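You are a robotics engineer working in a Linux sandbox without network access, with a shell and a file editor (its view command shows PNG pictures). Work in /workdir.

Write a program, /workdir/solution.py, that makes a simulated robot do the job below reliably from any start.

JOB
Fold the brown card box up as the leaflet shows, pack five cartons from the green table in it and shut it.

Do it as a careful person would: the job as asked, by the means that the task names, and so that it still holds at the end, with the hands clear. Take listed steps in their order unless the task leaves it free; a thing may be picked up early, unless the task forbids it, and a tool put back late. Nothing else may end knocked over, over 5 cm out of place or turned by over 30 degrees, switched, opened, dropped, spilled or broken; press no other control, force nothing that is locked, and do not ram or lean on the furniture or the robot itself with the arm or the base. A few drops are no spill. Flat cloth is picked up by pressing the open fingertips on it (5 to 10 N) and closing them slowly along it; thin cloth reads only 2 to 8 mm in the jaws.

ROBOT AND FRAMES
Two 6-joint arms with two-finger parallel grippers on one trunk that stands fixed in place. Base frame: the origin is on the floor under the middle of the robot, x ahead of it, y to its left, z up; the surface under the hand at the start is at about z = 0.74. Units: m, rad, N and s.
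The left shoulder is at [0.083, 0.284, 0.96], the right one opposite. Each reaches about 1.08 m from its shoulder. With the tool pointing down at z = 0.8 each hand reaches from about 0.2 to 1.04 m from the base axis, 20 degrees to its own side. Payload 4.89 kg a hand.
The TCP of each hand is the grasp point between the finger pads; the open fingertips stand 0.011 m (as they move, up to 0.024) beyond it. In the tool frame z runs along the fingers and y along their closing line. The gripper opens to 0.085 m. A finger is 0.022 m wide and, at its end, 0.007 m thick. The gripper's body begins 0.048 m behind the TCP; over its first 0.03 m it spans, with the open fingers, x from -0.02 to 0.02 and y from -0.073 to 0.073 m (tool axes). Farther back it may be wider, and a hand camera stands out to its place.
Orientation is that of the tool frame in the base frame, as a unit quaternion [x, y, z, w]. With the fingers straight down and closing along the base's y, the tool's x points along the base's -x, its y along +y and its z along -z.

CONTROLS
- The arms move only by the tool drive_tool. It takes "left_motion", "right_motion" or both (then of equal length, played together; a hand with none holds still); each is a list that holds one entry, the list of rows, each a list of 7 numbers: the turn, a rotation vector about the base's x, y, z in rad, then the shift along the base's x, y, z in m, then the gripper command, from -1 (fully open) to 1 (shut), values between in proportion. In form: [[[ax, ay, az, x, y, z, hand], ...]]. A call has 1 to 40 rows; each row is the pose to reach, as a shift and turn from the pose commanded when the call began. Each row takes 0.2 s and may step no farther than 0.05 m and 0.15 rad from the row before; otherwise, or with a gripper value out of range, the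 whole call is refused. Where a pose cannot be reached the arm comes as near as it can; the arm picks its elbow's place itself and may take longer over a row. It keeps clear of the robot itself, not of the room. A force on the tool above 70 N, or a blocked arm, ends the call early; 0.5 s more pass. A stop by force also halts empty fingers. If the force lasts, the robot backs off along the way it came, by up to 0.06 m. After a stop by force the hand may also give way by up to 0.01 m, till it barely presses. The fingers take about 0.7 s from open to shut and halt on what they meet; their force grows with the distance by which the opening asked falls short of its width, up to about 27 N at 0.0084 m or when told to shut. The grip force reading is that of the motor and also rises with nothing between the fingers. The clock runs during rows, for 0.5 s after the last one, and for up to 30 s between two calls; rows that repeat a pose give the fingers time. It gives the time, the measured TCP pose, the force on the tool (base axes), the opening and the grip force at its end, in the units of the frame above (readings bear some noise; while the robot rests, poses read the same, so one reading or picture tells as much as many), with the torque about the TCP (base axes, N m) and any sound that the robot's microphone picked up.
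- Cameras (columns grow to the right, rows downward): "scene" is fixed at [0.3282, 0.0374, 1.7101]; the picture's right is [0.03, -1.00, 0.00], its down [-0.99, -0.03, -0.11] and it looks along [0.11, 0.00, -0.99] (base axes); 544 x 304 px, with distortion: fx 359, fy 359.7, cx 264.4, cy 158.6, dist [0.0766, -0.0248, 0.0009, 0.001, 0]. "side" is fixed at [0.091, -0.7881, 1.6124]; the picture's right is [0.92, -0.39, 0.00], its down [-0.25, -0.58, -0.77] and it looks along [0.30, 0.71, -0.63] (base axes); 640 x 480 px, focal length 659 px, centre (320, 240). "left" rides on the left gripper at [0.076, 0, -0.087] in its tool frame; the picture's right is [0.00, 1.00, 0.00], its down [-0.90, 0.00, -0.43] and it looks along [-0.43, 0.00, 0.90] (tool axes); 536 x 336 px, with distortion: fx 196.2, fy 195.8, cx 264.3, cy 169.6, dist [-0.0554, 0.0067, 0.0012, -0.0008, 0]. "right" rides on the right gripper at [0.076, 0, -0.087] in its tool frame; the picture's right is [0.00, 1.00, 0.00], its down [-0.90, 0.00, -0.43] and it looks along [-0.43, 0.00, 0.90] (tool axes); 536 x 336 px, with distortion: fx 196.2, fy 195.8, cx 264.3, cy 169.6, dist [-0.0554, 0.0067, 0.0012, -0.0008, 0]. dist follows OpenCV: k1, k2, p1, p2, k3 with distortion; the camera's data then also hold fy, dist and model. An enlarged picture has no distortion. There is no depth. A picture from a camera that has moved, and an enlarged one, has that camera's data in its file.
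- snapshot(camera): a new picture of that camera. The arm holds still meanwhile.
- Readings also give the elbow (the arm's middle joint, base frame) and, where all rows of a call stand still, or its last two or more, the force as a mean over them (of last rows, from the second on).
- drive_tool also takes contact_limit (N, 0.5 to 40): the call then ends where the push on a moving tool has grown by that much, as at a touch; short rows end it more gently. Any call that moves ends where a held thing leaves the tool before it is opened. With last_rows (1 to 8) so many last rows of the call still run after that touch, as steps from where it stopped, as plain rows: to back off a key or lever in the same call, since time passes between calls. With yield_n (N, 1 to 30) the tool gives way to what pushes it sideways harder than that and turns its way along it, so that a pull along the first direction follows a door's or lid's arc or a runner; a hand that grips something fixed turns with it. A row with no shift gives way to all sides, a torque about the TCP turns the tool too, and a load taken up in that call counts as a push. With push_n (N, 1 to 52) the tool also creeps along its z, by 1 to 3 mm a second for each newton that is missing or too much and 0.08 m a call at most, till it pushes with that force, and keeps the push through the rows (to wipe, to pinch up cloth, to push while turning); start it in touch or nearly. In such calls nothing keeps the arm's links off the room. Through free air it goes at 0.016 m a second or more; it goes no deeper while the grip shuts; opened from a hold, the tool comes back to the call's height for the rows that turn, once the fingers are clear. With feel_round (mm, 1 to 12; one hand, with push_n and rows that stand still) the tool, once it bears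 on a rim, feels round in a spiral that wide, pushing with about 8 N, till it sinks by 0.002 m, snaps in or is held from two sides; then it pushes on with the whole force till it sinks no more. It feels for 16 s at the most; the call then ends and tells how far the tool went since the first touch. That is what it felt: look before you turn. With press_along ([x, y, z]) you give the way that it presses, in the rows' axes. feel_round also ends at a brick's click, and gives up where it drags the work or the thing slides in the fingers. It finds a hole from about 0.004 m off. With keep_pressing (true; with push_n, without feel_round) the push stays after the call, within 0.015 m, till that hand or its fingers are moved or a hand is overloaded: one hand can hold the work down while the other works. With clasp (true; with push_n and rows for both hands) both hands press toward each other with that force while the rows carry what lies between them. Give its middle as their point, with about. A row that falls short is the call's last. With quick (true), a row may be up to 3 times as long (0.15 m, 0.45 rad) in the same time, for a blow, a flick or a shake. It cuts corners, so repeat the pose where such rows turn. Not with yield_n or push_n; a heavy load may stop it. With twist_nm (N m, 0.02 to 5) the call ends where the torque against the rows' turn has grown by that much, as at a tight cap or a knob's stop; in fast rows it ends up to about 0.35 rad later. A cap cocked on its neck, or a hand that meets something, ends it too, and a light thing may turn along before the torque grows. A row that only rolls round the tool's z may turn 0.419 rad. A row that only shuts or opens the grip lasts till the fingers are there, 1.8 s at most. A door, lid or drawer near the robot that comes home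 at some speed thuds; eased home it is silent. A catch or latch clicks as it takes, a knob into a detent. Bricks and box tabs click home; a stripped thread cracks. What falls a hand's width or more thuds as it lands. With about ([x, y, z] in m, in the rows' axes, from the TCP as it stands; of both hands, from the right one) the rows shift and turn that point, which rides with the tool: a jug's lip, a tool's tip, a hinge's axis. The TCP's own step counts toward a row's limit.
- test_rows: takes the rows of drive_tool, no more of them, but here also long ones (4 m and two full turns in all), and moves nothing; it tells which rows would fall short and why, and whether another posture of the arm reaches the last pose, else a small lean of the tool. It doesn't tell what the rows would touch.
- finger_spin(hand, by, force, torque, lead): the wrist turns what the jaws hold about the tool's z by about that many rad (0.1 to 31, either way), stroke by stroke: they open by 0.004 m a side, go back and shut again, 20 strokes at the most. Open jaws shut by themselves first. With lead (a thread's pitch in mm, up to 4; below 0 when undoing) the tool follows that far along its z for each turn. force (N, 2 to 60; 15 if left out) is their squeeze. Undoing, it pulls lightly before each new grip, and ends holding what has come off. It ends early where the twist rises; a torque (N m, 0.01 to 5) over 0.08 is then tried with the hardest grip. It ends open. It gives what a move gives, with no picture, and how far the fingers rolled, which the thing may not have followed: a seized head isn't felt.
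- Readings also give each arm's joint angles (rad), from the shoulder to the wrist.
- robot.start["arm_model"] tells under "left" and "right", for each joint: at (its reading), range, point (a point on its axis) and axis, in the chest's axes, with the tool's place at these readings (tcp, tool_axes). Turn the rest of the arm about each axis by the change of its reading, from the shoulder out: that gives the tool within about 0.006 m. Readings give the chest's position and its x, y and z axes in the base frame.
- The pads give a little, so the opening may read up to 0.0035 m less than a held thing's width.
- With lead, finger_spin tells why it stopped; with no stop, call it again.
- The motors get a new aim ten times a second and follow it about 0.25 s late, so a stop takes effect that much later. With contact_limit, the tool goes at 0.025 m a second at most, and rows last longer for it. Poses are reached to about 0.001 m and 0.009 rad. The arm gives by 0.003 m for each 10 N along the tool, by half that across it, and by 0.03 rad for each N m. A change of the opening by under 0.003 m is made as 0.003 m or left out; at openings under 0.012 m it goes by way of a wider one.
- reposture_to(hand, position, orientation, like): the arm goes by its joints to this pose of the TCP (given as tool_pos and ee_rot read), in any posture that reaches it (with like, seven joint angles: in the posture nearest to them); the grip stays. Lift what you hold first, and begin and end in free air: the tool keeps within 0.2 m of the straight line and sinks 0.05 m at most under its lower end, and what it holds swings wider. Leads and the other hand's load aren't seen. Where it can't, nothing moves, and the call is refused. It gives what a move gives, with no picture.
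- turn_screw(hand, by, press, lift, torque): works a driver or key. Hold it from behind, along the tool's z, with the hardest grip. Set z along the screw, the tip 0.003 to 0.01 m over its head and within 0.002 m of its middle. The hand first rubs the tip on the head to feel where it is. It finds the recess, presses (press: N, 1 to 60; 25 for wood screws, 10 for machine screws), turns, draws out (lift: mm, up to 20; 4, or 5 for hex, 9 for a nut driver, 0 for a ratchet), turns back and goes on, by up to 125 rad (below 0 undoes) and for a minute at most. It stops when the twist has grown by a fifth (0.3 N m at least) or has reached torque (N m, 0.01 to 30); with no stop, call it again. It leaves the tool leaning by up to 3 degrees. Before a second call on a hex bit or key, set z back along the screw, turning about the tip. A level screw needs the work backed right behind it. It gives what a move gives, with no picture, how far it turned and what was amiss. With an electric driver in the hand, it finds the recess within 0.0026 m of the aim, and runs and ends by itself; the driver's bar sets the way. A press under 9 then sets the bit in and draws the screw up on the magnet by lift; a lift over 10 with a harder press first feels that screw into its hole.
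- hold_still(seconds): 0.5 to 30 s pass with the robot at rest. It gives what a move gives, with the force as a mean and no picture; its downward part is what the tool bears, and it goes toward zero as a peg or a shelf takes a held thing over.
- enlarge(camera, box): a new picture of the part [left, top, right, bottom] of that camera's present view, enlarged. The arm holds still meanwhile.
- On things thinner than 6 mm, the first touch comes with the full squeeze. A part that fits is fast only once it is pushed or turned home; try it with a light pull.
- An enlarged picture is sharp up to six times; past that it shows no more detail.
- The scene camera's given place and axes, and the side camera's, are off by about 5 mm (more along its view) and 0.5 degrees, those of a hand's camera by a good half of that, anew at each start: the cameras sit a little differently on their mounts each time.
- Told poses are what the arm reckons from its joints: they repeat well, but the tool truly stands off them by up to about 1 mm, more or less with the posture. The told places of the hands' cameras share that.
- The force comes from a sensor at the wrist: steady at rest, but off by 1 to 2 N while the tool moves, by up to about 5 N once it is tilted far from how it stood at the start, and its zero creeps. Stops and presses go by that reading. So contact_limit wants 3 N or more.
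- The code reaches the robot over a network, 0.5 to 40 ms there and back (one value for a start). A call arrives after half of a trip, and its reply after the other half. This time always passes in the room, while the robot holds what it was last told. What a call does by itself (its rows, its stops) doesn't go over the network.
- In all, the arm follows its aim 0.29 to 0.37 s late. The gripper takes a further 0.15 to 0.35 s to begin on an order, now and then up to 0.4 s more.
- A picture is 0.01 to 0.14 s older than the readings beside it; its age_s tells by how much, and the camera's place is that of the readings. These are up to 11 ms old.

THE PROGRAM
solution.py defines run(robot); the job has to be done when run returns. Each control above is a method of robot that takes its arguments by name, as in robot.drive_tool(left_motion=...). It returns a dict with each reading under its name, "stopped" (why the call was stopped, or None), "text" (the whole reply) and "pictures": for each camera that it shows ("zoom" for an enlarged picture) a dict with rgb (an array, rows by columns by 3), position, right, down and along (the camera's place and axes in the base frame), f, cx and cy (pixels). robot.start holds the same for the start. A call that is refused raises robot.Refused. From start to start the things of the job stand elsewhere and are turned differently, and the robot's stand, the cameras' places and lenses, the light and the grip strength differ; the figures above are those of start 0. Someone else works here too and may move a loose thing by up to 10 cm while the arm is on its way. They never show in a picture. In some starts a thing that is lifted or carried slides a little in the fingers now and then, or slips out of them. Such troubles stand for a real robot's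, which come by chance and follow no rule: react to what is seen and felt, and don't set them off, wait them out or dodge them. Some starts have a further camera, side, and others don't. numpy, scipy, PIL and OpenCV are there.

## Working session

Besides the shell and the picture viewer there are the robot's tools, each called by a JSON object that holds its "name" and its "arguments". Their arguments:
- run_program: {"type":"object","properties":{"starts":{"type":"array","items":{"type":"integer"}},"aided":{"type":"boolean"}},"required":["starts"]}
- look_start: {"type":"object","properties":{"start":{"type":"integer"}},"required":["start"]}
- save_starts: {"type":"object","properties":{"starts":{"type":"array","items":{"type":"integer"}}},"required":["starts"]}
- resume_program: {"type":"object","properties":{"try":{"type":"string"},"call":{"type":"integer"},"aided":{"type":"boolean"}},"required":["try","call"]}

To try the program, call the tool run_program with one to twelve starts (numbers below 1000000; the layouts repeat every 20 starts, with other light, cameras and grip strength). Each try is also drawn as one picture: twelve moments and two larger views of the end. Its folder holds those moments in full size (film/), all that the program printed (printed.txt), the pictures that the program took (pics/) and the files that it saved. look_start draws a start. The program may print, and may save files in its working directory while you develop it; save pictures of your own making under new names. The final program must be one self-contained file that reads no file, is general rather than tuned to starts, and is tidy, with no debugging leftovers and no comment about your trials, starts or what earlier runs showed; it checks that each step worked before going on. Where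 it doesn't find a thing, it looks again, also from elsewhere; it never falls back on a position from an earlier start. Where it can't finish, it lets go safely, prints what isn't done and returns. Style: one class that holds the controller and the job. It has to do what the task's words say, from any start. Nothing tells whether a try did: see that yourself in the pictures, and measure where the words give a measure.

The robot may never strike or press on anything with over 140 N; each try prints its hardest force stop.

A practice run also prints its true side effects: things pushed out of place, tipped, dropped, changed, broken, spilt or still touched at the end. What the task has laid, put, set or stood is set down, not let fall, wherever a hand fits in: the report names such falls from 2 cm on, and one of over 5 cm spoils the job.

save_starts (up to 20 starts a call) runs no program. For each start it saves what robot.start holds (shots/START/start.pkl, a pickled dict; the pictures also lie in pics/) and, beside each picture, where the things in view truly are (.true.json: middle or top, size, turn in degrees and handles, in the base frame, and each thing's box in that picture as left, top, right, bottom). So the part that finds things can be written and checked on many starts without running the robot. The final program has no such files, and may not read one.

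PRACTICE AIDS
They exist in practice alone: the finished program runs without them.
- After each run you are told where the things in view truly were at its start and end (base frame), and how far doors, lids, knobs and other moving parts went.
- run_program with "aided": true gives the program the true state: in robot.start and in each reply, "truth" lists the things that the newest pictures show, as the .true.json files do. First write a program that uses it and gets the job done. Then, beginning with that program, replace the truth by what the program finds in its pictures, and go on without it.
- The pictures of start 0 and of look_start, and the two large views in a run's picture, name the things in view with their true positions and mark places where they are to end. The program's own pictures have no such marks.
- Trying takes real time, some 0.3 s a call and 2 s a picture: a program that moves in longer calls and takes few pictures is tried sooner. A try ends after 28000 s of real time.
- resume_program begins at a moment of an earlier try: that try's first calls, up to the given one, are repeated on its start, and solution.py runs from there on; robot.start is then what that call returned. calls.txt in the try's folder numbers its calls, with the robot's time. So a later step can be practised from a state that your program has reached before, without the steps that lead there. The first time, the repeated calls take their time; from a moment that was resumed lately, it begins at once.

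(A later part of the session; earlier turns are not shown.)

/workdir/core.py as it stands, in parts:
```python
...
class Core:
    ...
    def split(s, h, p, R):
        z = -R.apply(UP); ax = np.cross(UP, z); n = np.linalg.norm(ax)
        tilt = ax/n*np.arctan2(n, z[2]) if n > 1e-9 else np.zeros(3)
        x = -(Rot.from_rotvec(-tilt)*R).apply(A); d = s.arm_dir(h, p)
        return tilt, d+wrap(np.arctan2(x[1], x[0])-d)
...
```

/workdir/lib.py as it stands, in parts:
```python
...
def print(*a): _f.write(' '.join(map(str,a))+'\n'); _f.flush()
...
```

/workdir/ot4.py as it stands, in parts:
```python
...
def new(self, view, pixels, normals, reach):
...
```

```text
truly, at the start (base frame, m): brown card box middle [0.484, -0.01, 0.741], turned -101.0 degrees; carton middle [0.623, 0.17, 0.751], turned 37.0 degrees; brown card box inside top [0.485, -0.01, 0.743], turned -101.0 degrees; carton middle [0.528, -0.375, 0.751], turned -9.0 degrees; carton middle [0.431, 0.221, 0.751], turned -24.0 degrees; carton middle [0.664, 0.262, 0.751], turned 26.0 degrees; carton middle [0.543, -0.221, 0.751], turned -4.0 degrees; brown card box right lid wing middle [0.611, -0.146, 0.741], turned to 0.0 degrees (shut 90.0, open 0.0); brown card box right back ear middle [0.535, -0.142, 0.741], turned to 0.0 degrees (shut 90.0, open 0.0); brown card box left back ear middle [0.582, 0.091, 0.741], turned to 0.0 degrees (shut 90.0, open 0.0); brown card box left side middle [0.507, 0.107, 0.741], turned to 0.0 degrees (shut 90.0, open 0.0); brown card box left lid wing middle [0.654, 0.066, 0.741], turned to 0.0 degrees (shut 90.0, open 0.0); brown card box right side middle [0.46, -0.127, 0.741], turned to 0.0 degrees (shut 90.0, open 0.0); brown card box left front ear middle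 [0.429, 0.122, 0.741], turned to -0.0 degrees (shut 90.0, open 0.0); box leaflet middle [0.852, -0.073, 0.873], turned -89.0 degrees; brown card box lid flap middle [0.696, -0.053, 0.741], turned to -0.0 degrees (shut 90.0, open 0.0)
truly, at the end (base frame, m): brown card box middle [0.495, 0.04, 0.741], turned -180.0 degrees; carton middle [0.433, 0.035, 0.754], turned -90.0 degrees; brown card box inside top [0.495, 0.038, 0.743], turned -180.0 degrees; carton middle [0.558, 0.035, 0.754], turned 90.0 degrees; carton middle [0.534, 0.037, 0.754], turned -88.0 degrees; carton middle [0.51, 0.036, 0.754], turned -90.0 degrees; carton middle [0.472, 0.034, 0.754], turned 90.0 degrees; brown card box wall top middle [0.494, 0.091, 0.787], turned to 88.1 degrees (shut 90.0, open 0.0); brown card box right front ear middle [0.427, 0.091, 0.764], turned to 89.6 degrees (shut 90.0, open 0.0); brown card box front wall middle [0.494, 0.095, 0.764], turned to 89.3 degrees (shut 90.0, open 0.0); brown card box inner wall middle [0.494, 0.087, 0.765], turned to 91.0 degrees (shut 90.0, open 0.0); brown card box lid flap middle [0.494, 0.083, 0.765], turned to 85.2 degrees (shut 90.0, open 0.0); brown card box left front ear middle [0.562, 0.091, 0.764], turned to 89.6 degrees (shut 90.0, open 0.0)
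truly, parts that move: brown card box right lid wing turns from 90 (shut) to 0 (open) degrees: 0 at the start, 0 to 161.9 on the way, 95.2 at the end; brown card box right back ear turns from 90 (shut) to 0 (open) degrees: 0 at the start, -36.7 to 149.1 on the way, 89.4 at the end; brown card box left back ear turns from 90 (shut) to 0 (open) degrees: 0 at the start, -40 to 149.2 on the way, 89.4 at the end; brown card box left side turns from 90 (shut) to 0 (open) degrees: 0 at the start, 0 to 149.4 on the way, 90.2 at the end; brown card box left lid wing turns from 90 (shut) to 0 (open) degrees: 0 at the start, 0 to 162.2 on the way, 95.3 at the end; brown card box right side turns from 90 (shut) to 0 (open) degrees: 0 at the start, 0 to 148.6 on the way, 90.5 at the end; brown card box left front ear turns from 90 (shut) to 0 (open) degrees: -0 at the start, -40.1 to 133.9 on the way, 89.6 at the end; brown card box lid flap turns from 90 (shut) to 0 (open) degrees: -0 at the start, -11.4 to 114.2 on the way, 85.2 at the end
The box is folded, packed and shut.

start 5606: the program ran to its end; ended at 994 s after 382 calls; force stops 0; side effects: none; picture: runs/060_start5606/film.png
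truly, at the start (base frame, m): brown card box middle [0.402, 0.107, 0.741], turned 132.0 degrees; carton middle [0.451, -0.236, 0.751], turned -34.0 degrees; brown card box inside top [0.401, 0.106, 0.743], turned 132.0 degrees; carton middle [0.305, 0.331, 0.751], turned 21.0 degrees; carton middle [0.44, -0.106, 0.751], turned 1.0 degrees; carton middle [0.522, 0.389, 0.751], turned -18.0 degrees; carton middle [0.552, 0.314, 0.751], turned 19.0 degrees; brown card box left side middle [0.482, 0.018, 0.741], turned to 0.0 degrees (shut 90.0, open 0.0); brown card box left back ear middle [0.425, -0.033, 0.741], turned to 0.0 degrees (shut 90.0, open 0.0); brown card box left front ear middle [0.541, 0.072, 0.741], turned to -0.0 degrees (shut 90.0, open 0.0); brown card box left lid wing middle [0.361, -0.075, 0.741], turned to 0.0 degrees (shut 90.0, open 0.0); brown card box right front ear middle [0.382, 0.249, 0.741], turned to -0.0 degrees (shut 90.0, open 0.0); brown card box inner wall middle [0.498, 0.193, 0.741], turned to -0.0 degrees (shut 90.0, open 0.0); brown card box wall top middle [0.479, 0.176, 0.741], turned to -0.0 degrees (shut 90.0, open 0.0); brown card box front wall middle [0.46, 0.159, 0.741], turned to -0.0 degrees (shut 90.0, open 0.0); brown card box back wall middle [0.345, 0.056, 0.741], turned to -0.0 degrees (shut 90.0, open 0.0)
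truly, at the end (base frame, m): brown card box middle [0.453, 0.04, 0.741], turned 180.0 degrees; carton middle [0.467, 0.035, 0.754], turned 91.0 degrees; brown card box inside top [0.453, 0.038, 0.743], turned 180.0 degrees; carton middle [0.493, 0.036, 0.754], turned 89.0 degrees; carton middle [0.517, 0.036, 0.754], turned -91.0 degrees; carton middle [0.429, 0.037, 0.754], turned -91.0 degrees; carton middle [0.391, 0.036, 0.754], turned -91.0 degrees; brown card box wall top middle [0.453, 0.092, 0.787], turned to 87.0 degrees (shut 90.0, open 0.0); brown card box front wall middle [0.453, 0.095, 0.764], turned to 89.3 degrees (shut 90.0, open 0.0); brown card box right front ear middle [0.385, 0.092, 0.764], turned to 89.6 degrees (shut 90.0, open 0.0); brown card box inner wall middle [0.453, 0.088, 0.765], turned to 92.1 degrees (shut 90.0, open 0.0); brown card box lid flap middle [0.453, 0.083, 0.766], turned to 85.6 degrees (shut 90.0, open 0.0); brown card box left front ear middle [0.521, 0.091, 0.764], turned to 89.6 degrees (shut 90.0, open 0.0)
truly, parts that move: brown card box left side turns from 90 (shut) to 0 (open) degrees: 0 at the start, 0 to 150.9 on the way, 90.1 at the end; brown card box left back ear turns from 90 (shut) to 0 (open) degrees: 0 at the start, -46 to 148.5 on the way, 89.4 at the end; brown card box left front ear turns from 90 (shut) to 0 (open) degrees: -0 at the start, -46.1 to 133.9 on the way, 89.6 at the end; brown card box left lid wing turns from 90 (shut) to 0 (open) degrees: 0 at the start, 0 to 163.4 on the way, 96.1 at the end; brown card box right front ear turns from 90 (shut) to 0 (open) degrees: -0 at the start, -46.4 to 134.9 on the way, 89.6 at the end; brown card box inner wall turns from 90 (shut) to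 0 (open) degrees: -0 at the start, -0 to 108.1 on the way, 92.1 at the end; brown card box wall top turns from 90 (shut) to 0 (open) degrees: -0 at the start, -0 to 98.6 on the way, 87 at the end; brown card box front wall turns from 90 (shut) to 0 (open) degrees: -0 at the start, -0.1 to 90.6 on the way, 89.3 at the end
The box is folded, packed and shut.

start 6707: the program ran to its end; ended at 1022 s after 390 calls; force stops 0; side effects: none; picture: runs/060_start6707/film.png
truly, at the start (base frame, m): brown card box middle [0.44, -0.005, 0.741], turned -73.0 degrees; carton middle [0.547, -0.316, 0.751], turned -30.0 degrees; brown card box inside top [0.442, -0.005, 0.743], turned -73.0 degrees; carton middle [0.503, -0.174, 0.751], turned 10.0 degrees; carton middle [0.522, 0.318, 0.751], turned -35.0 degrees; carton middle [0.585, 0.201, 0.751], turned -29.0 degrees; carton middle [0.404, 0.208, 0.751], turned -35.0 degrees; box leaflet middle [0.763, -0.119, 0.873], turned -101.0 degrees; brown card box left lid wing middle [0.555, 0.142, 0.741], turned to 0.0 degrees (shut 90.0, open 0.0); brown card box left back ear middle [0.48, 0.131, 0.741], turned to 0.0 degrees (shut 90.0, open 0.0); brown card box left side middle [0.406, 0.109, 0.741], turned to 0.0 degrees (shut 90.0, open 0.0); brown card box right back ear middle [0.548, -0.097, 0.741], turned to 0.0 degrees (shut 90.0, open 0.0); brown card box right lid wing middle [0.617, -0.065, 0.741], turned to 0.0 degrees (shut 90.0, open 0.0); brown card box right side middle [0.474, -0.119, 0.741], turned to 0.0 degrees (shut 90.0, open 0.0); brown card box lid middle [0.583, 0.037, 0.741], turned to -0.0 degrees (shut 90.0, open 0.0); brown card box back wall middle [0.514, 0.017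, 0.741], turned to -0.0 degrees (shut 90.0, open 0.0)
truly, at the end (base frame, m): brown card box middle [0.433, -0.04, 0.741], turned 0.0 degrees; carton middle [0.42, -0.035, 0.754], turned -95.0 degrees; brown card box inside top [0.433, -0.038, 0.743], turned 0.0 degrees; carton middle [0.367, -0.036, 0.754], turned -88.0 degrees; carton middle [0.395, -0.032, 0.754], turned 87.0 degrees; carton middle [0.457, -0.036, 0.754], turned -90.0 degrees; carton middle [0.495, -0.033, 0.754], turned 90.0 degrees; brown card box wall top middle [0.433, -0.091, 0.787], turned to 87.1 degrees (shut 90.0, open 0.0); brown card box front wall middle [0.433, -0.094, 0.764], turned to 89.3 degrees (shut 90.0, open 0.0); brown card box inner wall middle [0.433, -0.087, 0.765], turned to 91.9 degrees (shut 90.0, open 0.0); brown card box left front ear middle [0.365, -0.09, 0.764], turned to 89.6 degrees (shut 90.0, open 0.0); brown card box lid flap middle [0.433, -0.083, 0.766], turned to 85.5 degrees (shut 90.0, open 0.0); brown card box right front ear middle [0.5, -0.092, 0.764], turned to 89.6 degrees (shut 90.0, open 0.0)
truly, parts that move: brown card box left lid wing turns from 90 (shut) to 0 (open) degrees: 0 at the start, 0 to 161.2 on the way, 94.7 at the end; brown card box left back ear turns from 90 (shut) to 0 (open) degrees: 0 at the start, -44.2 to 149.3 on the way, 89.4 at the end; brown card box left side turns from 90 (shut) to 0 (open) degrees: 0 at the start, 0 to 150.4 on the way, 90.3 at the end; brown card box right back ear turns from 90 (shut) to 0 (open) degrees: 0 at the start, -37.7 to 150.1 on the way, 89.4 at the end; brown card box right lid wing turns from 90 (shut) to 0 (open) degrees: 0 at the start, 0 to 162.5 on the way, 95.5 at the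 end; brown card box right side turns from 90 (shut) to 0 (open) degrees: 0 at the start, 0 to 148.8 on the way, 90.5 at the end; brown card box lid turns from 90 (shut) to 0 (open) degrees: -0 at the start, -0.1 to 94.1 on the way, 94.1 at the end; brown card box back wall turns from 90 (shut) to 0 (open) degrees: -0 at the start, -0 to 90.6 on the way, 87.3 at the end
The box is folded, packed and shut.

start 7809: the program ran to its end; ended at 1007 s after 390 calls; force stops 0; side effects: none; picture: runs/060_start7809/film.png
truly, at the start (base frame, m): brown card box middle [0.399, 0.095, 0.741], turned -72.0 degrees; carton middle [0.448, -0.153, 0.751], turned -25.0 degrees; brown card box inside top [0.401, 0.096, 0.743], turned -72.0 degrees; carton middle [0.489, 0.429, 0.751], turned -15.0 degrees; carton middle [0.589, 0.282, 0.751], turned -34.0 degrees; carton middle [0.367, 0.356, 0.751], turned -9.0 degrees; carton middle [0.61, -0.066, 0.751], turned -28.0 degrees; brown card box right lid wing middle [0.577, 0.04, 0.741], turned to 0.0 degrees (shut 90.0, open 0.0); brown card box right back ear middle [0.509, 0.006, 0.741], turned to 0.0 degrees (shut 90.0, open 0.0); brown card box right side middle [0.436, -0.018, 0.741], turned to 0.0 degrees (shut 90.0, open 0.0); brown card box lid middle [0.541, 0.142, 0.741], turned to -0.0 degrees (shut 90.0, open 0.0); brown card box back wall middle [0.472, 0.119, 0.741], turned to -0.0 degrees (shut 90.0, open 0.0); brown card box lid flap middle [0.605, 0.163, 0.741], turned to -0.0 degrees (shut 90.0, open 0.0); box leaflet middle [0.805, 0.099, 0.873], turned -85.0 degrees; brown card box right front ear middle [0.36, -0.042, 0.741], turned to -0.0 degrees (shut 90.0, open 0.0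); brown card box front wall middle [0.326, 0.071, 0.741], turned to -0.0 degrees (shut 90.0, open 0.0)
truly, at the end (base frame, m): brown card box middle [0.481, -0.038, 0.741], turned -1.0 degrees; carton middle [0.467, -0.034, 0.754], turned -91.0 degrees; brown card box inside top [0.481, -0.036, 0.743], turned -1.0 degrees; carton middle [0.418, -0.03, 0.754], turned 89.0 degrees; carton middle [0.443, -0.031, 0.754], turned 88.0 degrees; carton middle [0.502, -0.034, 0.754], turned -93.0 degrees; carton middle [0.544, -0.035, 0.754], turned -91.0 degrees; brown card box wall top middle [0.48, -0.09, 0.787], turned to 89.2 degrees (shut 90.0, open 0.0); brown card box left front ear middle [0.412, -0.088, 0.764], turned to 89.6 degrees (shut 90.0, open 0.0); brown card box front wall middle [0.48, -0.093, 0.764], turned to 89.3 degrees (shut 90.0, open 0.0); brown card box inner wall middle [0.48, -0.086, 0.765], turned to 89.9 degrees (shut 90.0, open 0.0); brown card box lid flap middle [0.48, -0.081, 0.766], turned to 85.5 degrees (shut 90.0, open 0.0); brown card box right front ear middle [0.548, -0.091, 0.764], turned to 89.6 degrees (shut 90.0, open 0.0)
truly, parts that move: brown card box right lid wing turns from 90 (shut) to 0 (open) degrees: 0 at the start, 0 to 162.8 on the way, 95.7 at the end; brown card box right back ear turns from 90 (shut) to 0 (open) degrees: 0 at the start, -42.8 to 150.1 on the way, 89.4 at the end; brown card box right side turns from 90 (shut) to 0 (open) degrees: 0 at the start, 0 to 150.1 on the way, 90.1 at the end; brown card box lid turns from 90 (shut) to 0 (open) degrees: -0 at the start, -0.1 to 94.1 on the way, 94.1 at the end; brown card box back wall turns from 90 (shut) to 0 (open) degrees: -0 at the start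, -0 to 90.6 on the way, 87.3 at the end; brown card box lid flap turns from 90 (shut) to 0 (open) degrees: -0 at the start, -11.9 to 114.3 on the way, 85.5 at the end; brown card box right front ear turns from 90 (shut) to 0 (open) degrees: -0 at the start, -42.9 to 134 on the way, 89.6 at the end; brown card box front wall turns from 90 (shut) to 0 (open) degrees: -0 at the start, -0 to 90.6 on the way, 89.3 at the end
The box is folded, packed and shut.

start 8910: the program ran to its end; ended at 1015 s after 401 calls; force stops 0; side effects: none; picture: runs/060_start8910/film.png
truly, at the start (base frame, m): brown card box middle [0.523, 0.098, 0.741], turned -122.0 degrees; carton middle [0.664, -0.145, 0.751], turned -7.0 degrees; brown card box inside top [0.525, 0.097, 0.743], turned -122.0 degrees; carton middle [0.611, 0.396, 0.751], turned -34.0 degrees; carton middle [0.433, 0.273, 0.751], turned 26.0 degrees; carton middle [0.712, 0.212, 0.751], turned -6.0 degrees; carton middle [0.668, -0.217, 0.751], turned -12.0 degrees; brown card box right lid wing middle [0.596, -0.074, 0.741], turned to 0.0 degrees (shut 90.0, open 0.0); brown card box right back ear middle [0.526, -0.043, 0.741], turned to 0.0 degrees (shut 90.0, open 0.0); brown card box right side middle [0.461, -0.003, 0.741], turned to 0.0 degrees (shut 90.0, open 0.0); brown card box lid middle [0.65, 0.02, 0.741], turned to -0.0 degrees (shut 90.0, open 0.0); brown card box back wall middle [0.589, 0.057, 0.741], turned to -0.0 degrees (shut 90.0, open 0.0); brown card box left front ear middle [0.518, 0.241, 0.741], turned to -0.0 degrees (shut 90.0, open 0.0); brown card box lid flap middle [0.708, -0.016, 0.741], turned to 0.0 degrees (shut 90.0, open 0.0); brown card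 box left side middle [0.586, 0.199, 0.741], turned to 0.0 degrees (shut 90.0, open 0.0); brown card box right front ear middle [0.393, 0.039, 0.741], turned to -0.0 degrees (shut 90.0, open 0.0)
truly, at the end (base frame, m): brown card box middle [0.495, 0.039, 0.741], turned -180.0 degrees; carton middle [0.432, 0.034, 0.754], turned -90.0 degrees; brown card box inside top [0.495, 0.037, 0.743], turned -180.0 degrees; carton middle [0.561, 0.035, 0.754], turned 89.0 degrees; carton middle [0.513, 0.034, 0.754], turned -88.0 degrees; carton middle [0.536, 0.035, 0.754], turned 91.0 degrees; carton middle [0.472, 0.033, 0.754], turned -90.0 degrees; brown card box wall top middle [0.495, 0.09, 0.787], turned to 87.8 degrees (shut 90.0, open 0.0); brown card box right front ear middle [0.427, 0.09, 0.764], turned to 89.6 degrees (shut 90.0, open 0.0); brown card box front wall middle [0.495, 0.094, 0.764], turned to 89.3 degrees (shut 90.0, open 0.0); brown card box inner wall middle [0.495, 0.087, 0.765], turned to 91.3 degrees (shut 90.0, open 0.0); brown card box lid flap middle [0.495, 0.082, 0.766], turned to 85.6 degrees (shut 90.0, open 0.0); brown card box left front ear middle [0.563, 0.091, 0.764], turned to 89.6 degrees (shut 90.0, open 0.0)
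truly, parts that move: brown card box right lid wing turns from 90 (shut) to 0 (open) degrees: 0 at the start, 0 to 162.3 on the way, 95.5 at the end; brown card box right back ear turns from 90 (shut) to 0 (open) degrees: 0 at the start, -36.9 to 150.1 on the way, 89.4 at the end; brown card box right side turns from 90 (shut) to 0 (open) degrees: 0 at the start, 0 to 148.6 on the way, 90.5 at the end; brown card box lid turns from 90 (shut) to 0 (open) degrees: -0 at the start, -0 to 93.9 on the way, 93.9 at the end; brown card box back wall turns from 90 (shut) to 0 (open) degrees: -0 at the start, -0.1 to 90.6 on the way, 87.3 at the end; brown card box left front ear turns from 90 (shut) to 0 (open) degrees: -0 at the start, -31.4 to 133.1 on the way, 89.6 at the end; brown card box lid flap turns from 90 (shut) to 0 (open) degrees: 0 at the start, -12.1 to 114.7 on the way, 85.6 at the end; brown card box left side turns from 90 (shut) to 0 (open) degrees: 0 at the start, 0 to 147.4 on the way, 90.2 at the end
The box is folded, packed and shut.

start 9013: the program ran to its end; ended at 1024 s after 403 calls; force stops 0; side effects: none; picture: runs/060_start9013/film.png
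truly, at the start (base frame, m): brown card box middle [0.568, -0.101, 0.741], turned 149.0 degrees; carton middle [0.683, -0.324, 0.751], turned 13.0 degrees; brown card box inside top [0.567, -0.102, 0.743], turned 149.0 degrees; carton middle [0.748, -0.221, 0.751], turned 35.0 degrees; carton middle [0.788, 0.124, 0.751], turned 20.0 degrees; carton middle [0.658, 0.247, 0.751], turned -24.0 degrees; carton middle [0.686, 0.174, 0.751], turned 23.0 degrees; brown card box lid flap middle [0.457, -0.287, 0.741], turned to 0.0 degrees (shut 90.0, open 0.0); brown card box left lid wing middle [0.583, -0.286, 0.741], turned to 0.0 degrees (shut 90.0, open 0.0); brown card box lid middle [0.492, -0.229, 0.741], turned to -0.0 degrees (shut 90.0, open 0.0); brown card box back wall middle [0.529, -0.167, 0.741], turned to -0.0 degrees (shut 90.0, open 0.0); brown card box left back ear middle [0.631, -0.227, 0.741], turned to 0.0 degrees (shut 90.0, open 0.0); brown card box right lid wing middle [0.398, -0.176, 0.741], turned to 0.0 degrees (shut 90.0, open 0.0); brown card box left side middle [0.671, -0.162, 0.741], turned to 0.0 degrees (shut 90.0, open 0.0); brown card box right back ear middle [0.427, -0.106, 0.741], turned to 0.0 degrees (shut 90.0, open 0.0); brown card box right side middle [0.466, -0.04, 0.741], turned to 0.0 degrees (shut 90.0, open 0.0)
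truly, at the end (base frame, m): brown card box middle [0.534, 0.039, 0.741], turned -179.0 degrees; carton middle [0.547, 0.036, 0.754], turned 91.0 degrees; brown card box inside top [0.534, 0.038, 0.743], turned -179.0 degrees; carton middle [0.571, 0.033, 0.754], turned -88.0 degrees; carton middle [0.51, 0.035, 0.754], turned 92.0 degrees; carton middle [0.6, 0.034, 0.754], turned -87.0 degrees; carton middle [0.471, 0.033, 0.754], turned -89.0 degrees; brown card box right front ear middle [0.465, 0.09, 0.764], turned to 89.6 degrees (shut 90.0, open 0.0); brown card box wall top middle [0.533, 0.091, 0.786], turned to 91.5 degrees (shut 90.0, open 0.0); brown card box front wall middle [0.533, 0.094, 0.764], turned to 89.3 degrees (shut 90.0, open 0.0); brown card box inner wall middle [0.533, 0.087, 0.764], turned to 87.6 degrees (shut 90.0, open 0.0); brown card box lid flap middle [0.533, 0.083, 0.765], turned to 85.2 degrees (shut 90.0, open 0.0)
truly, parts that move: brown card box lid flap turns from 90 (shut) to 0 (open) degrees: 0 at the start, -11.7 to 116.5 on the way, 85.2 at the end; brown card box left lid wing turns from 90 (shut) to 0 (open) degrees: 0 at the start, 0 to 162.2 on the way, 95.6 at the end; brown card box lid turns from 90 (shut) to 0 (open) degrees: -0 at the start, -0.1 to 94.3 on the way, 94.3 at the end; brown card box back wall turns from 90 (shut) to 0 (open) degrees: -0 at the start, -0.2 to 90.6 on the way, 87.3 at the end; brown card box left back ear turns from 90 (shut) to 0 (open) degrees: 0 at the start, -39.4 to 150.1 on the way, 89.4 at the end; brown card box right lid wing turns from 90 (shut) to 0 (open) degrees: 0 at the start, 0 to 160.9 on the way, 94.8 at the end; brown card box left side turns from 90 (shut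) to 0 (open) degrees: 0 at the start, 0 to 149.3 on the way, 90.2 at the end; brown card box right back ear turns from 90 (shut) to 0 (open) degrees: 0 at the start, -35.7 to 150.6 on the way, 89.4 at the end
The box is folded, packed and shut.

start 10116: the program ran to its end; ended at 1016 s after 405 calls; force stops 0; side effects: none; picture: runs/060_start10116/film.png
truly, at the start (base frame, m): brown card box middle [0.567, 0.055, 0.741], turned -27.0 degrees; carton middle [0.63, 0.413, 0.751], turned -25.0 degrees; brown card box inside top [0.568, 0.057, 0.743], turned -27.0 degrees; carton middle [0.502, -0.203, 0.751], turned 31.0 degrees; carton middle [0.621, 0.338, 0.751], turned -16.0 degrees; carton middle [0.387, 0.256, 0.751], turned 10.0 degrees; carton middle [0.716, -0.099, 0.751], turned -6.0 degrees; brown card box right front ear middle [0.638, -0.07, 0.741], turned to -0.0 degrees (shut 90.0, open 0.0); brown card box right side middle [0.674, 0.001, 0.741], turned to 0.0 degrees (shut 90.0, open 0.0); brown card box front wall middle [0.532, -0.014, 0.741], turned to -0.0 degrees (shut 90.0, open 0.0); brown card box wall top middle [0.521, -0.037, 0.741], turned to -0.0 degrees (shut 90.0, open 0.0); brown card box inner wall middle [0.509, -0.06, 0.741], turned to -0.0 degrees (shut 90.0, open 0.0); brown card box right back ear middle [0.708, 0.07, 0.741], turned to 0.0 degrees (shut 90.0, open 0.0); brown card box left lid wing middle [0.539, 0.239, 0.741], turned to 0.0 degrees (shut 90.0, open 0.0); brown card box back wall middle [0.602, 0.124, 0.741], turned to -0.0 degrees (shut 90.0, open 0.0); brown card box left back ear middle [0.496, 0.177, 0.741], turned to 0.0 degrees (shut 90.0, open 0.0)
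truly, at the end (base frame, m): brown card box middle [0.495, -0.041, 0.741], turned -2.0 degrees; carton middle [0.52, -0.037, 0.754], turned -92.0 degrees; brown card box inside top [0.495, -0.039, 0.743], turned -2.0 degrees; carton middle [0.482, -0.036, 0.754], turned -93.0 degrees; carton middle [0.432, -0.034, 0.754], turned 89.0 degrees; carton middle [0.459, -0.034, 0.754], turned 87.0 degrees; carton middle [0.559, -0.037, 0.754], turned -91.0 degrees; brown card box wall top middle [0.494, -0.092, 0.787], turned to 87.1 degrees (shut 90.0, open 0.0); brown card box left front ear middle [0.426, -0.09, 0.764], turned to 89.6 degrees (shut 90.0, open 0.0); brown card box front wall middle [0.494, -0.096, 0.764], turned to 89.3 degrees (shut 90.0, open 0.0); brown card box inner wall middle [0.494, -0.089, 0.765], turned to 92.0 degrees (shut 90.0, open 0.0); brown card box lid flap middle [0.494, -0.084, 0.766], turned to 85.8 degrees (shut 90.0, open 0.0); brown card box right front ear middle [0.562, -0.094, 0.764], turned to 89.6 degrees (shut 90.0, open 0.0)
truly, parts that move: brown card box right front ear turns from 90 (shut) to 0 (open) degrees: -0 at the start, -27.9 to 133.2 on the way, 89.6 at the end; brown card box right side turns from 90 (shut) to 0 (open) degrees: 0 at the start, 0 to 146.5 on the way, 90.4 at the end; brown card box front wall turns from 90 (shut) to 0 (open) degrees: -0 at the start, -0 to 90.7 on the way, 89.3 at the end; brown card box wall top turns from 90 (shut) to 0 (open) degrees: -0 at the start, -0 to 98.6 on the way, 87.1 at the end; brown card box inner wall turns from 90 (shut) to 0 (open) degrees: -0 at the start, -0 to 108.2 on the way, 92 at the end; brown card box right back ear turns from 90 (shut) to 0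 (open) degrees: 0 at the start, -27.9 to 149.2 on the way, 89.4 at the end; brown card box left lid wing turns from 90 (shut) to 0 (open) degrees: 0 at the start, 0 to 161.2 on the way, 94.8 at the end; brown card box back wall turns from 90 (shut) to 0 (open) degrees: -0 at the start, -0.3 to 90.6 on the way, 87.3 at the end
The box is folded, packed and shut.

start 11217: the program ran to its end; ended at 1029 s after 390 calls; force stops 0; side effects: none; picture: runs/060_start11217/film.png
truly, at the start (base frame, m): brown card box middle [0.599, 0.057, 0.741], turned 100.0 degrees; carton middle [0.558, 0.346, 0.751], turned 8.0 degrees; brown card box inside top [0.597, 0.057, 0.743], turned 100.0 degrees; carton middle [0.7, 0.357, 0.751], turned -3.0 degrees; carton middle [0.7, -0.227, 0.751], turned 6.0 degrees; carton middle [0.626, 0.25, 0.751], turned 9.0 degrees; carton middle [0.748, -0.152, 0.751], turned -28.0 degrees; brown card box right side middle [0.578, 0.174, 0.741], turned to 0.0 degrees (shut 90.0, open 0.0); brown card box right back ear middle [0.502, 0.161, 0.741], turned to 0.0 degrees (shut 90.0, open 0.0); brown card box right front ear middle [0.656, 0.188, 0.741], turned to -0.0 degrees (shut 90.0, open 0.0); brown card box right lid wing middle [0.43, 0.137, 0.741], turned to 0.0 degrees (shut 90.0, open 0.0); brown card box left back ear middle [0.544, -0.074, 0.741], turned to 0.0 degrees (shut 90.0, open 0.0); brown card box left side middle [0.62, -0.06, 0.741], turned to 0.0 degrees (shut 90.0, open 0.0); brown card box left lid wing middle [0.468, -0.076, 0.741], turned to 0.0 degrees (shut 90.0, open 0.0); brown card box back wall middle [0.523, 0.043, 0.741], turned to -0.0 degrees (shut 90.0, open 0.0); brown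 card box left front ear middle [0.698, -0.046, 0.741], turned to -0.0 degrees (shut 90.0, open 0.0)
truly, at the end (base frame, m): brown card box middle [0.536, 0.047, 0.741], turned 179.0 degrees; carton middle [0.474, 0.043, 0.754], turned -91.0 degrees; brown card box inside top [0.536, 0.045, 0.743], turned 179.0 degrees; carton middle [0.599, 0.043, 0.754], turned 88.0 degrees; carton middle [0.574, 0.043, 0.754], turned 91.0 degrees; carton middle [0.551, 0.044, 0.754], turned -88.0 degrees; carton middle [0.513, 0.043, 0.754], turned -91.0 degrees; brown card box right front ear middle [0.469, 0.099, 0.764], turned to 89.6 degrees (shut 90.0, open 0.0); brown card box wall top middle [0.537, 0.098, 0.787], turned to 86.9 degrees (shut 90.0, open 0.0); brown card box front wall middle [0.537, 0.101, 0.764], turned to 89.3 degrees (shut 90.0, open 0.0); brown card box inner wall middle [0.537, 0.094, 0.765], turned to 92.2 degrees (shut 90.0, open 0.0); brown card box lid flap middle [0.537, 0.09, 0.766], turned to 85.6 degrees (shut 90.0, open 0.0); brown card box left front ear middle [0.605, 0.097, 0.764], turned to 89.6 degrees (shut 90.0, open 0.0)
truly, parts that move: brown card box right side turns from 90 (shut) to 0 (open) degrees: 0 at the start, 0 to 147.6 on the way, 90.4 at the end; brown card box right back ear turns from 90 (shut) to 0 (open) degrees: 0 at the start, -32.2 to 150.6 on the way, 89.4 at the end; brown card box right front ear turns from 90 (shut) to 0 (open) degrees: -0 at the start, -32.2 to 133.6 on the way, 89.6 at the end; brown card box right lid wing turns from 90 (shut) to 0 (open) degrees: 0 at the start, 0 to 162 on the way, 90.3 at the end; brown card box left back ear turns from 90 (shut) to 0 (open) degrees: 0 at the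 start, -44.4 to 150.2 on the way, 89.4 at the end; brown card box left side turns from 90 (shut) to 0 (open) degrees: 0 at the start, 0 to 150.5 on the way, 90.1 at the end; brown card box left lid wing turns from 90 (shut) to 0 (open) degrees: 0 at the start, 0 to 162.6 on the way, 95.5 at the end; brown card box back wall turns from 90 (shut) to 0 (open) degrees: -0 at the start, -0.2 to 90.6 on the way, 87.3 at the end
The box is folded, packed and shut.

start 12319: the program ran to its end; ended at 984 s after 381 calls; force stops 0; side effects: none; picture: runs/060_start12319/film.png
truly, at the start (base frame, m): brown card box middle [0.439, 0.112, 0.741], turned -132.0 degrees; carton middle [0.496, -0.144, 0.751], turned -6.0 degrees; brown card box inside top [0.44, 0.111, 0.743], turned -132.0 degrees; carton middle [0.536, 0.37, 0.751], turned 18.0 degrees; carton middle [0.434, 0.328, 0.751], turned 10.0 degrees; carton middle [0.663, 0.276, 0.751], turned -5.0 degrees; carton middle [0.499, -0.268, 0.751], turned 7.0 degrees; box leaflet middle [0.798, -0.06, 0.873], turned -101.0 degrees; brown card box lid flap middle [0.599, -0.034, 0.741], turned to 0.0 degrees (shut 90.0, open 0.0); brown card box lid middle [0.549, 0.012, 0.741], turned to -0.0 degrees (shut 90.0, open 0.0); brown card box right lid wing middle [0.478, -0.07, 0.741], turned to 0.0 degrees (shut 90.0, open 0.0); brown card box left lid wing middle [0.624, 0.09, 0.741], turned to 0.0 degrees (shut 90.0, open 0.0); brown card box back wall middle [0.496, 0.06, 0.741], turned to -0.0 degrees (shut 90.0, open 0.0); brown card box right back ear middle [0.415, -0.027, 0.741], turned to 0.0 degrees (shut 90.0, open 0.0); brown card box left front ear middle [0.46, 0.254,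 0.741], turned to -0.0 degrees (shut 90.0, open 0.0); brown card box left back ear middle [0.576, 0.148, 0.741], turned to 0.0 degrees (shut 90.0, open 0.0)
truly, at the end (base frame, m): brown card box middle [0.471, 0.038, 0.741], turned -179.0 degrees; carton middle [0.41, 0.033, 0.754], turned -89.0 degrees; brown card box inside top [0.471, 0.036, 0.743], turned -179.0 degrees; carton middle [0.486, 0.035, 0.754], turned 91.0 degrees; carton middle [0.534, 0.037, 0.754], turned 91.0 degrees; carton middle [0.51, 0.034, 0.754], turned -91.0 degrees; carton middle [0.448, 0.035, 0.754], turned -88.0 degrees; brown card box wall top middle [0.47, 0.09, 0.787], turned to 86.6 degrees (shut 90.0, open 0.0); brown card box front wall middle [0.47, 0.093, 0.764], turned to 89.3 degrees (shut 90.0, open 0.0); brown card box right front ear middle [0.402, 0.088, 0.764], turned to 89.6 degrees (shut 90.0, open 0.0); brown card box inner wall middle [0.47, 0.086, 0.765], turned to 92.4 degrees (shut 90.0, open 0.0); brown card box lid flap middle [0.47, 0.081, 0.766], turned to 85.7 degrees (shut 90.0, open 0.0); brown card box left front ear middle [0.538, 0.091, 0.764], turned to 89.6 degrees (shut 90.0, open 0.0)
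truly, parts that move: brown card box lid flap turns from 90 (shut) to 0 (open) degrees: 0 at the start, -11.8 to 115.8 on the way, 85.7 at the end; brown card box lid turns from 90 (shut) to 0 (open) degrees: -0 at the start, -0 to 93.9 on the way, 93.9 at the end; brown card box right lid wing turns from 90 (shut) to 0 (open) degrees: 0 at the start, 0 to 163.7 on the way, 96.3 at the end; brown card box left lid wing turns from 90 (shut) to 0 (open) degrees: 0 at the start, 0 to 162.9 on the way, 95.9 at the end; brown card box back wall turns from 90 (shut) to 0 (open) degrees: -0 at the start, -0 to 90.6 on the way, 87.3 at the end; brown card box right back ear turns from 90 (shut) to 0 (open) degrees: 0 at the start, -46.8 to 150.1 on the way, 89.4 at the end; brown card box left front ear turns from 90 (shut) to 0 (open) degrees: -0 at the start, -40.1 to 132.4 on the way, 89.6 at the end; brown card box left back ear turns from 90 (shut) to 0 (open) degrees: 0 at the start, -40.1 to 150.4 on the way, 89.4 at the end
The box is folded, packed and shut.
```

```bash
cd /workdir && ls runs | tail -15 && ls runs/060_start11217 && cmp solution.py final_v3.py && echo same && wc -l solution.py
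```

```text
058_start34
059_start75
059_start83
060_start10116
060_start11217
060_start1200
060_start12319
060_start2301
060_start3402
060_start4504
060_start5606
060_start6707
060_start7809
060_start8910
060_start9013
calls.txt
film
film.png
pics
printed.txt
solution.py
same
1362 solution.py
```

```bash
cd /workdir && ls runs/060_start11217/film && cat runs/060_start11217/printed.txt && cat runs/060_start3402/printed.txt && for d in runs/060_*; do echo $d $(wc -l < $d/calls.txt) $(cmp -s $d/solution.py solution.py && echo same); done; ls runs/060_start11217/pics | tail -8
```

```text
00_0s.png
01_48s.png
02_79s.png
03_124s.png
04_190s.png
05_256s.png
06_325s.png
07_461s.png
08_642s.png
09_800s.png
10_939s.png
11_1029s.png
The box is folded, packed and shut.
The box is folded, packed and shut.
runs/060_start10116 405 same
runs/060_start11217 390 same
runs/060_start1200 401 same
runs/060_start12319 381 same
runs/060_start2301 391 same
runs/060_start3402 437 same
runs/060_start4504 392 same
runs/060_start5606 382 same
runs/060_start6707 390 same
runs/060_start7809 390 same
runs/060_start8910 401 same
runs/060_start9013 403 same
431_left.json
431_left.png
432_right.json
432_right.png
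434_right.json
434_right.png
437_left.json
437_left.png
```

View /workdir/runs/060_start11217/film.png

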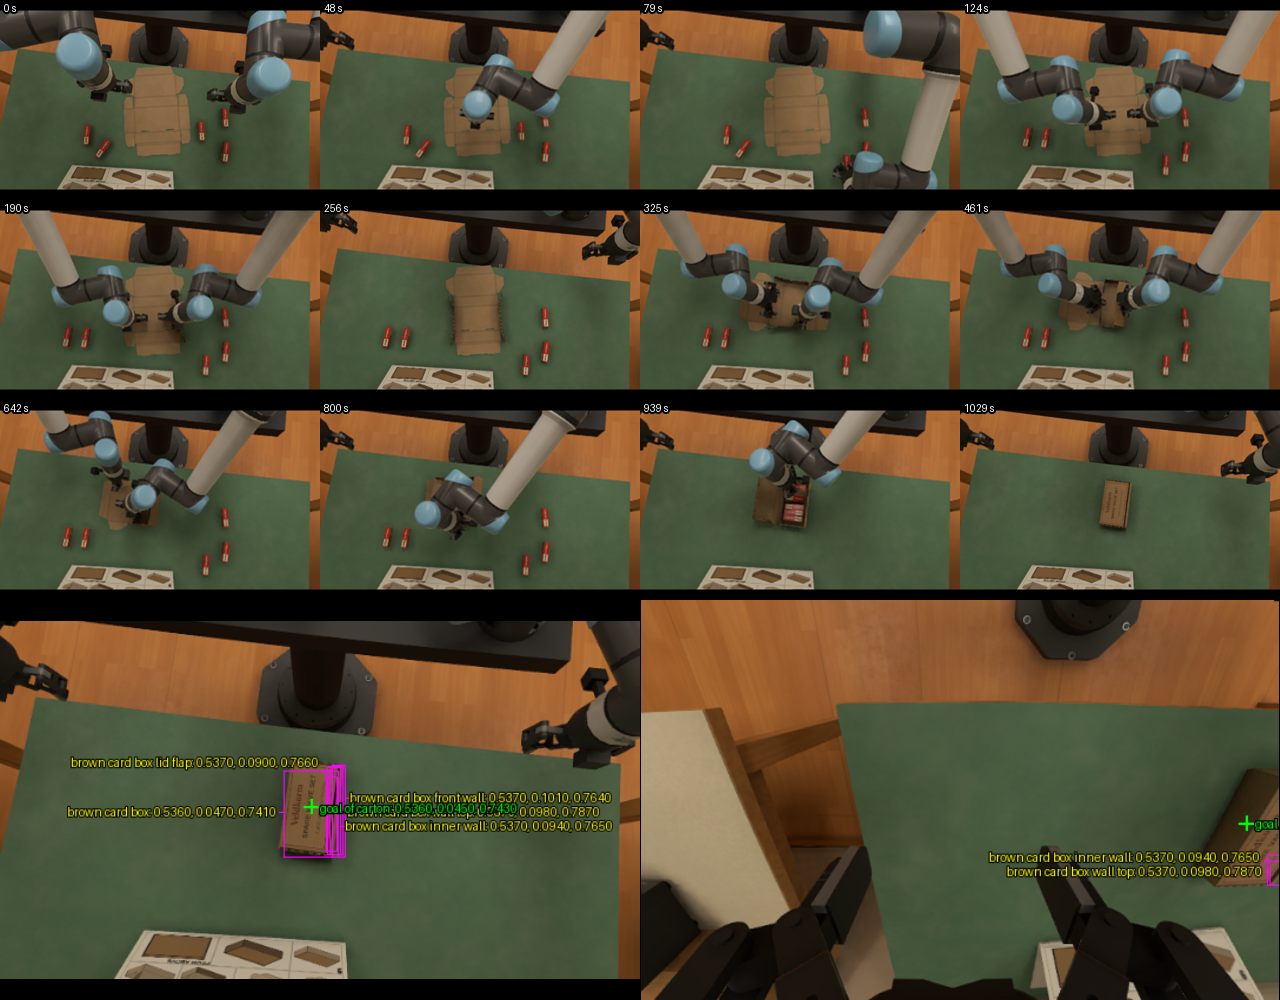

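```bash
cd /workdir && python3 - <<'E'
import glob, os
from PIL import Image, ImageDraw
import numpy as np
ds = sorted(glob.glob('runs/060_*'))
tiles=[]
for d in ds:
    f = sorted(glob.glob(d+'/film/*.png'))[-1]
    im = Image.open(f).convert('RGB')
    print(d, im.size)
    W,H = im.size
    tiles.append((d, im))
w,h=tiles[0][1].size
s=420/w
M = Image.new('RGB',(420*3,int(h*s)*4))
for i,(d,im) in enumerate(tiles):
    t=im.resize((420,int(h*s)),Image.LANCZOS)
    ImageDraw.Draw(t).text((4,4),d.split('_')[-1],fill=(255,255,0))
    M.paste(t,((i%3)*420,(i//3)*int(h*s)))
M.save('/workdir/end060.png')
E
tail -25 runs/060_start11217/calls.txt | cut -c1-200
```

```text
runs/060_start10116 (640, 400)
runs/060_start11217 (640, 400)
runs/060_start1200 (640, 400)
runs/060_start12319 (640, 400)
runs/060_start2301 (640, 400)
runs/060_start3402 (640, 400)
runs/060_start4504 (640, 400)
runs/060_start5606 (640, 400)
runs/060_start6707 (640, 400)
runs/060_start7809 (640, 400)
runs/060_start8910 (640, 400)
runs/060_start9013 (640, 400)
366 972.5 s drive_tool
367 974.4 s drive_tool
368 976.5 s drive_tool
369 981.2 s drive_tool
370 984.4 s drive_tool
371 986.7 s drive_tool
372 988.8 s drive_tool
373 990.5 s drive_tool
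374 991.6 s drive_tool
375 993.7 s drive_tool
376 999.3 s hold_still
377 1001.6 s drive_tool
378 1006.3 s drive_tool
379 1006.3 s snapshot
380 1006.4 s snapshot
381 1006.4 s snapshot
382 1010.4 s drive_tool
383 1010.4 s snapshot
384 1014.4 s drive_tool
385 1018.7 s drive_tool
386 1018.7 s snapshot
387 1020.8 s drive_tool
388 1022.3 s drive_tool
389 1024.2 s drive_tool
390 1028.5 s drive_tool
```

View /workdir/end060.png

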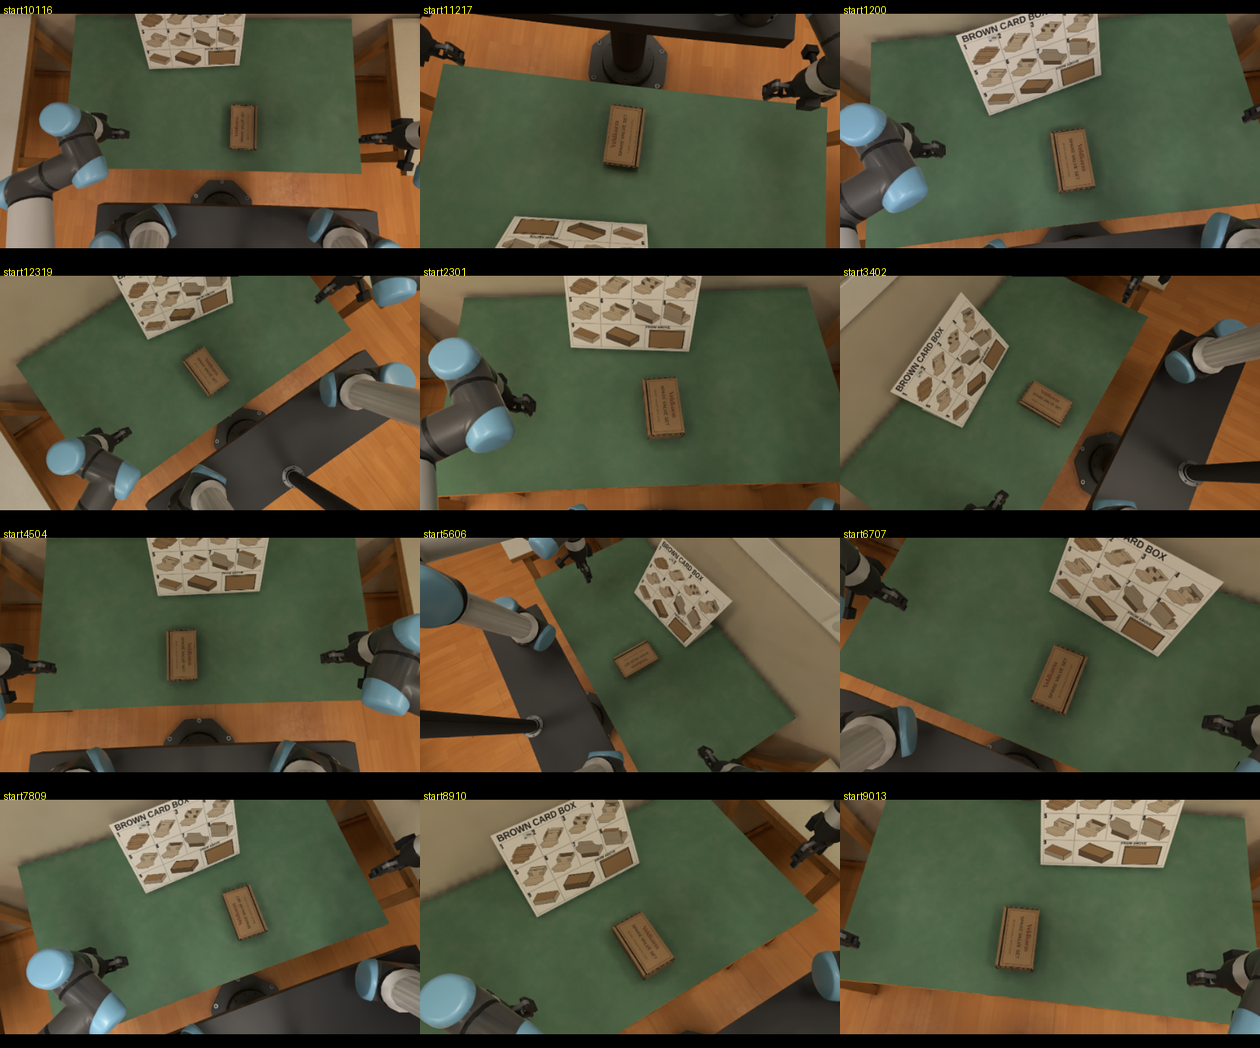

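```bash
cd /workdir && ls runs/060_start11217/pics/*.png | tail -14; ls runs/060_start1200/pics/*.png | tail -8; python3 - <<'E'
import glob
from PIL import Image, ImageDraw
rows=[]
for d in ['runs/060_start11217','runs/060_start1200']:
    fs=sorted(glob.glob(d+'/pics/*.png'))[-6:]
    rows.append(fs)
M=Image.new('RGB',(536*3,336*4))
for r,fs in enumerate(rows):
    for i,f in enumerate(fs):
        im=Image.open(f).convert('RGB').resize((536,336))
        ImageDraw.Draw(im).text((4,4),f[5:],fill=(255,255,0))
        M.paste(im,((i%3)*536,(r*2+i//3)*336))
M.save('wing060.png')
E
```

```text
runs/060_start11217/pics/380_left.png
runs/060_start11217/pics/383_left.png
runs/060_start11217/pics/387_left.png
runs/060_start11217/pics/393_left.png
runs/060_start11217/pics/396_left.png
runs/060_start11217/pics/401_left.png
runs/060_start11217/pics/406_left.png
runs/060_start11217/pics/408_left.png
runs/060_start11217/pics/409_right.png
runs/060_start11217/pics/430_scene.png
runs/060_start11217/pics/431_left.png
runs/060_start11217/pics/432_right.png
runs/060_start11217/pics/434_right.png
runs/060_start11217/pics/437_left.png
runs/060_start1200/pics/417_left.png
runs/060_start1200/pics/420_left.png
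runs/060_start1200/pics/421_right.png
runs/060_start1200/pics/442_scene.png
runs/060_start1200/pics/443_left.png
runs/060_start1200/pics/444_right.png
runs/060_start1200/pics/446_right.png
runs/060_start1200/pics/449_left.png
```

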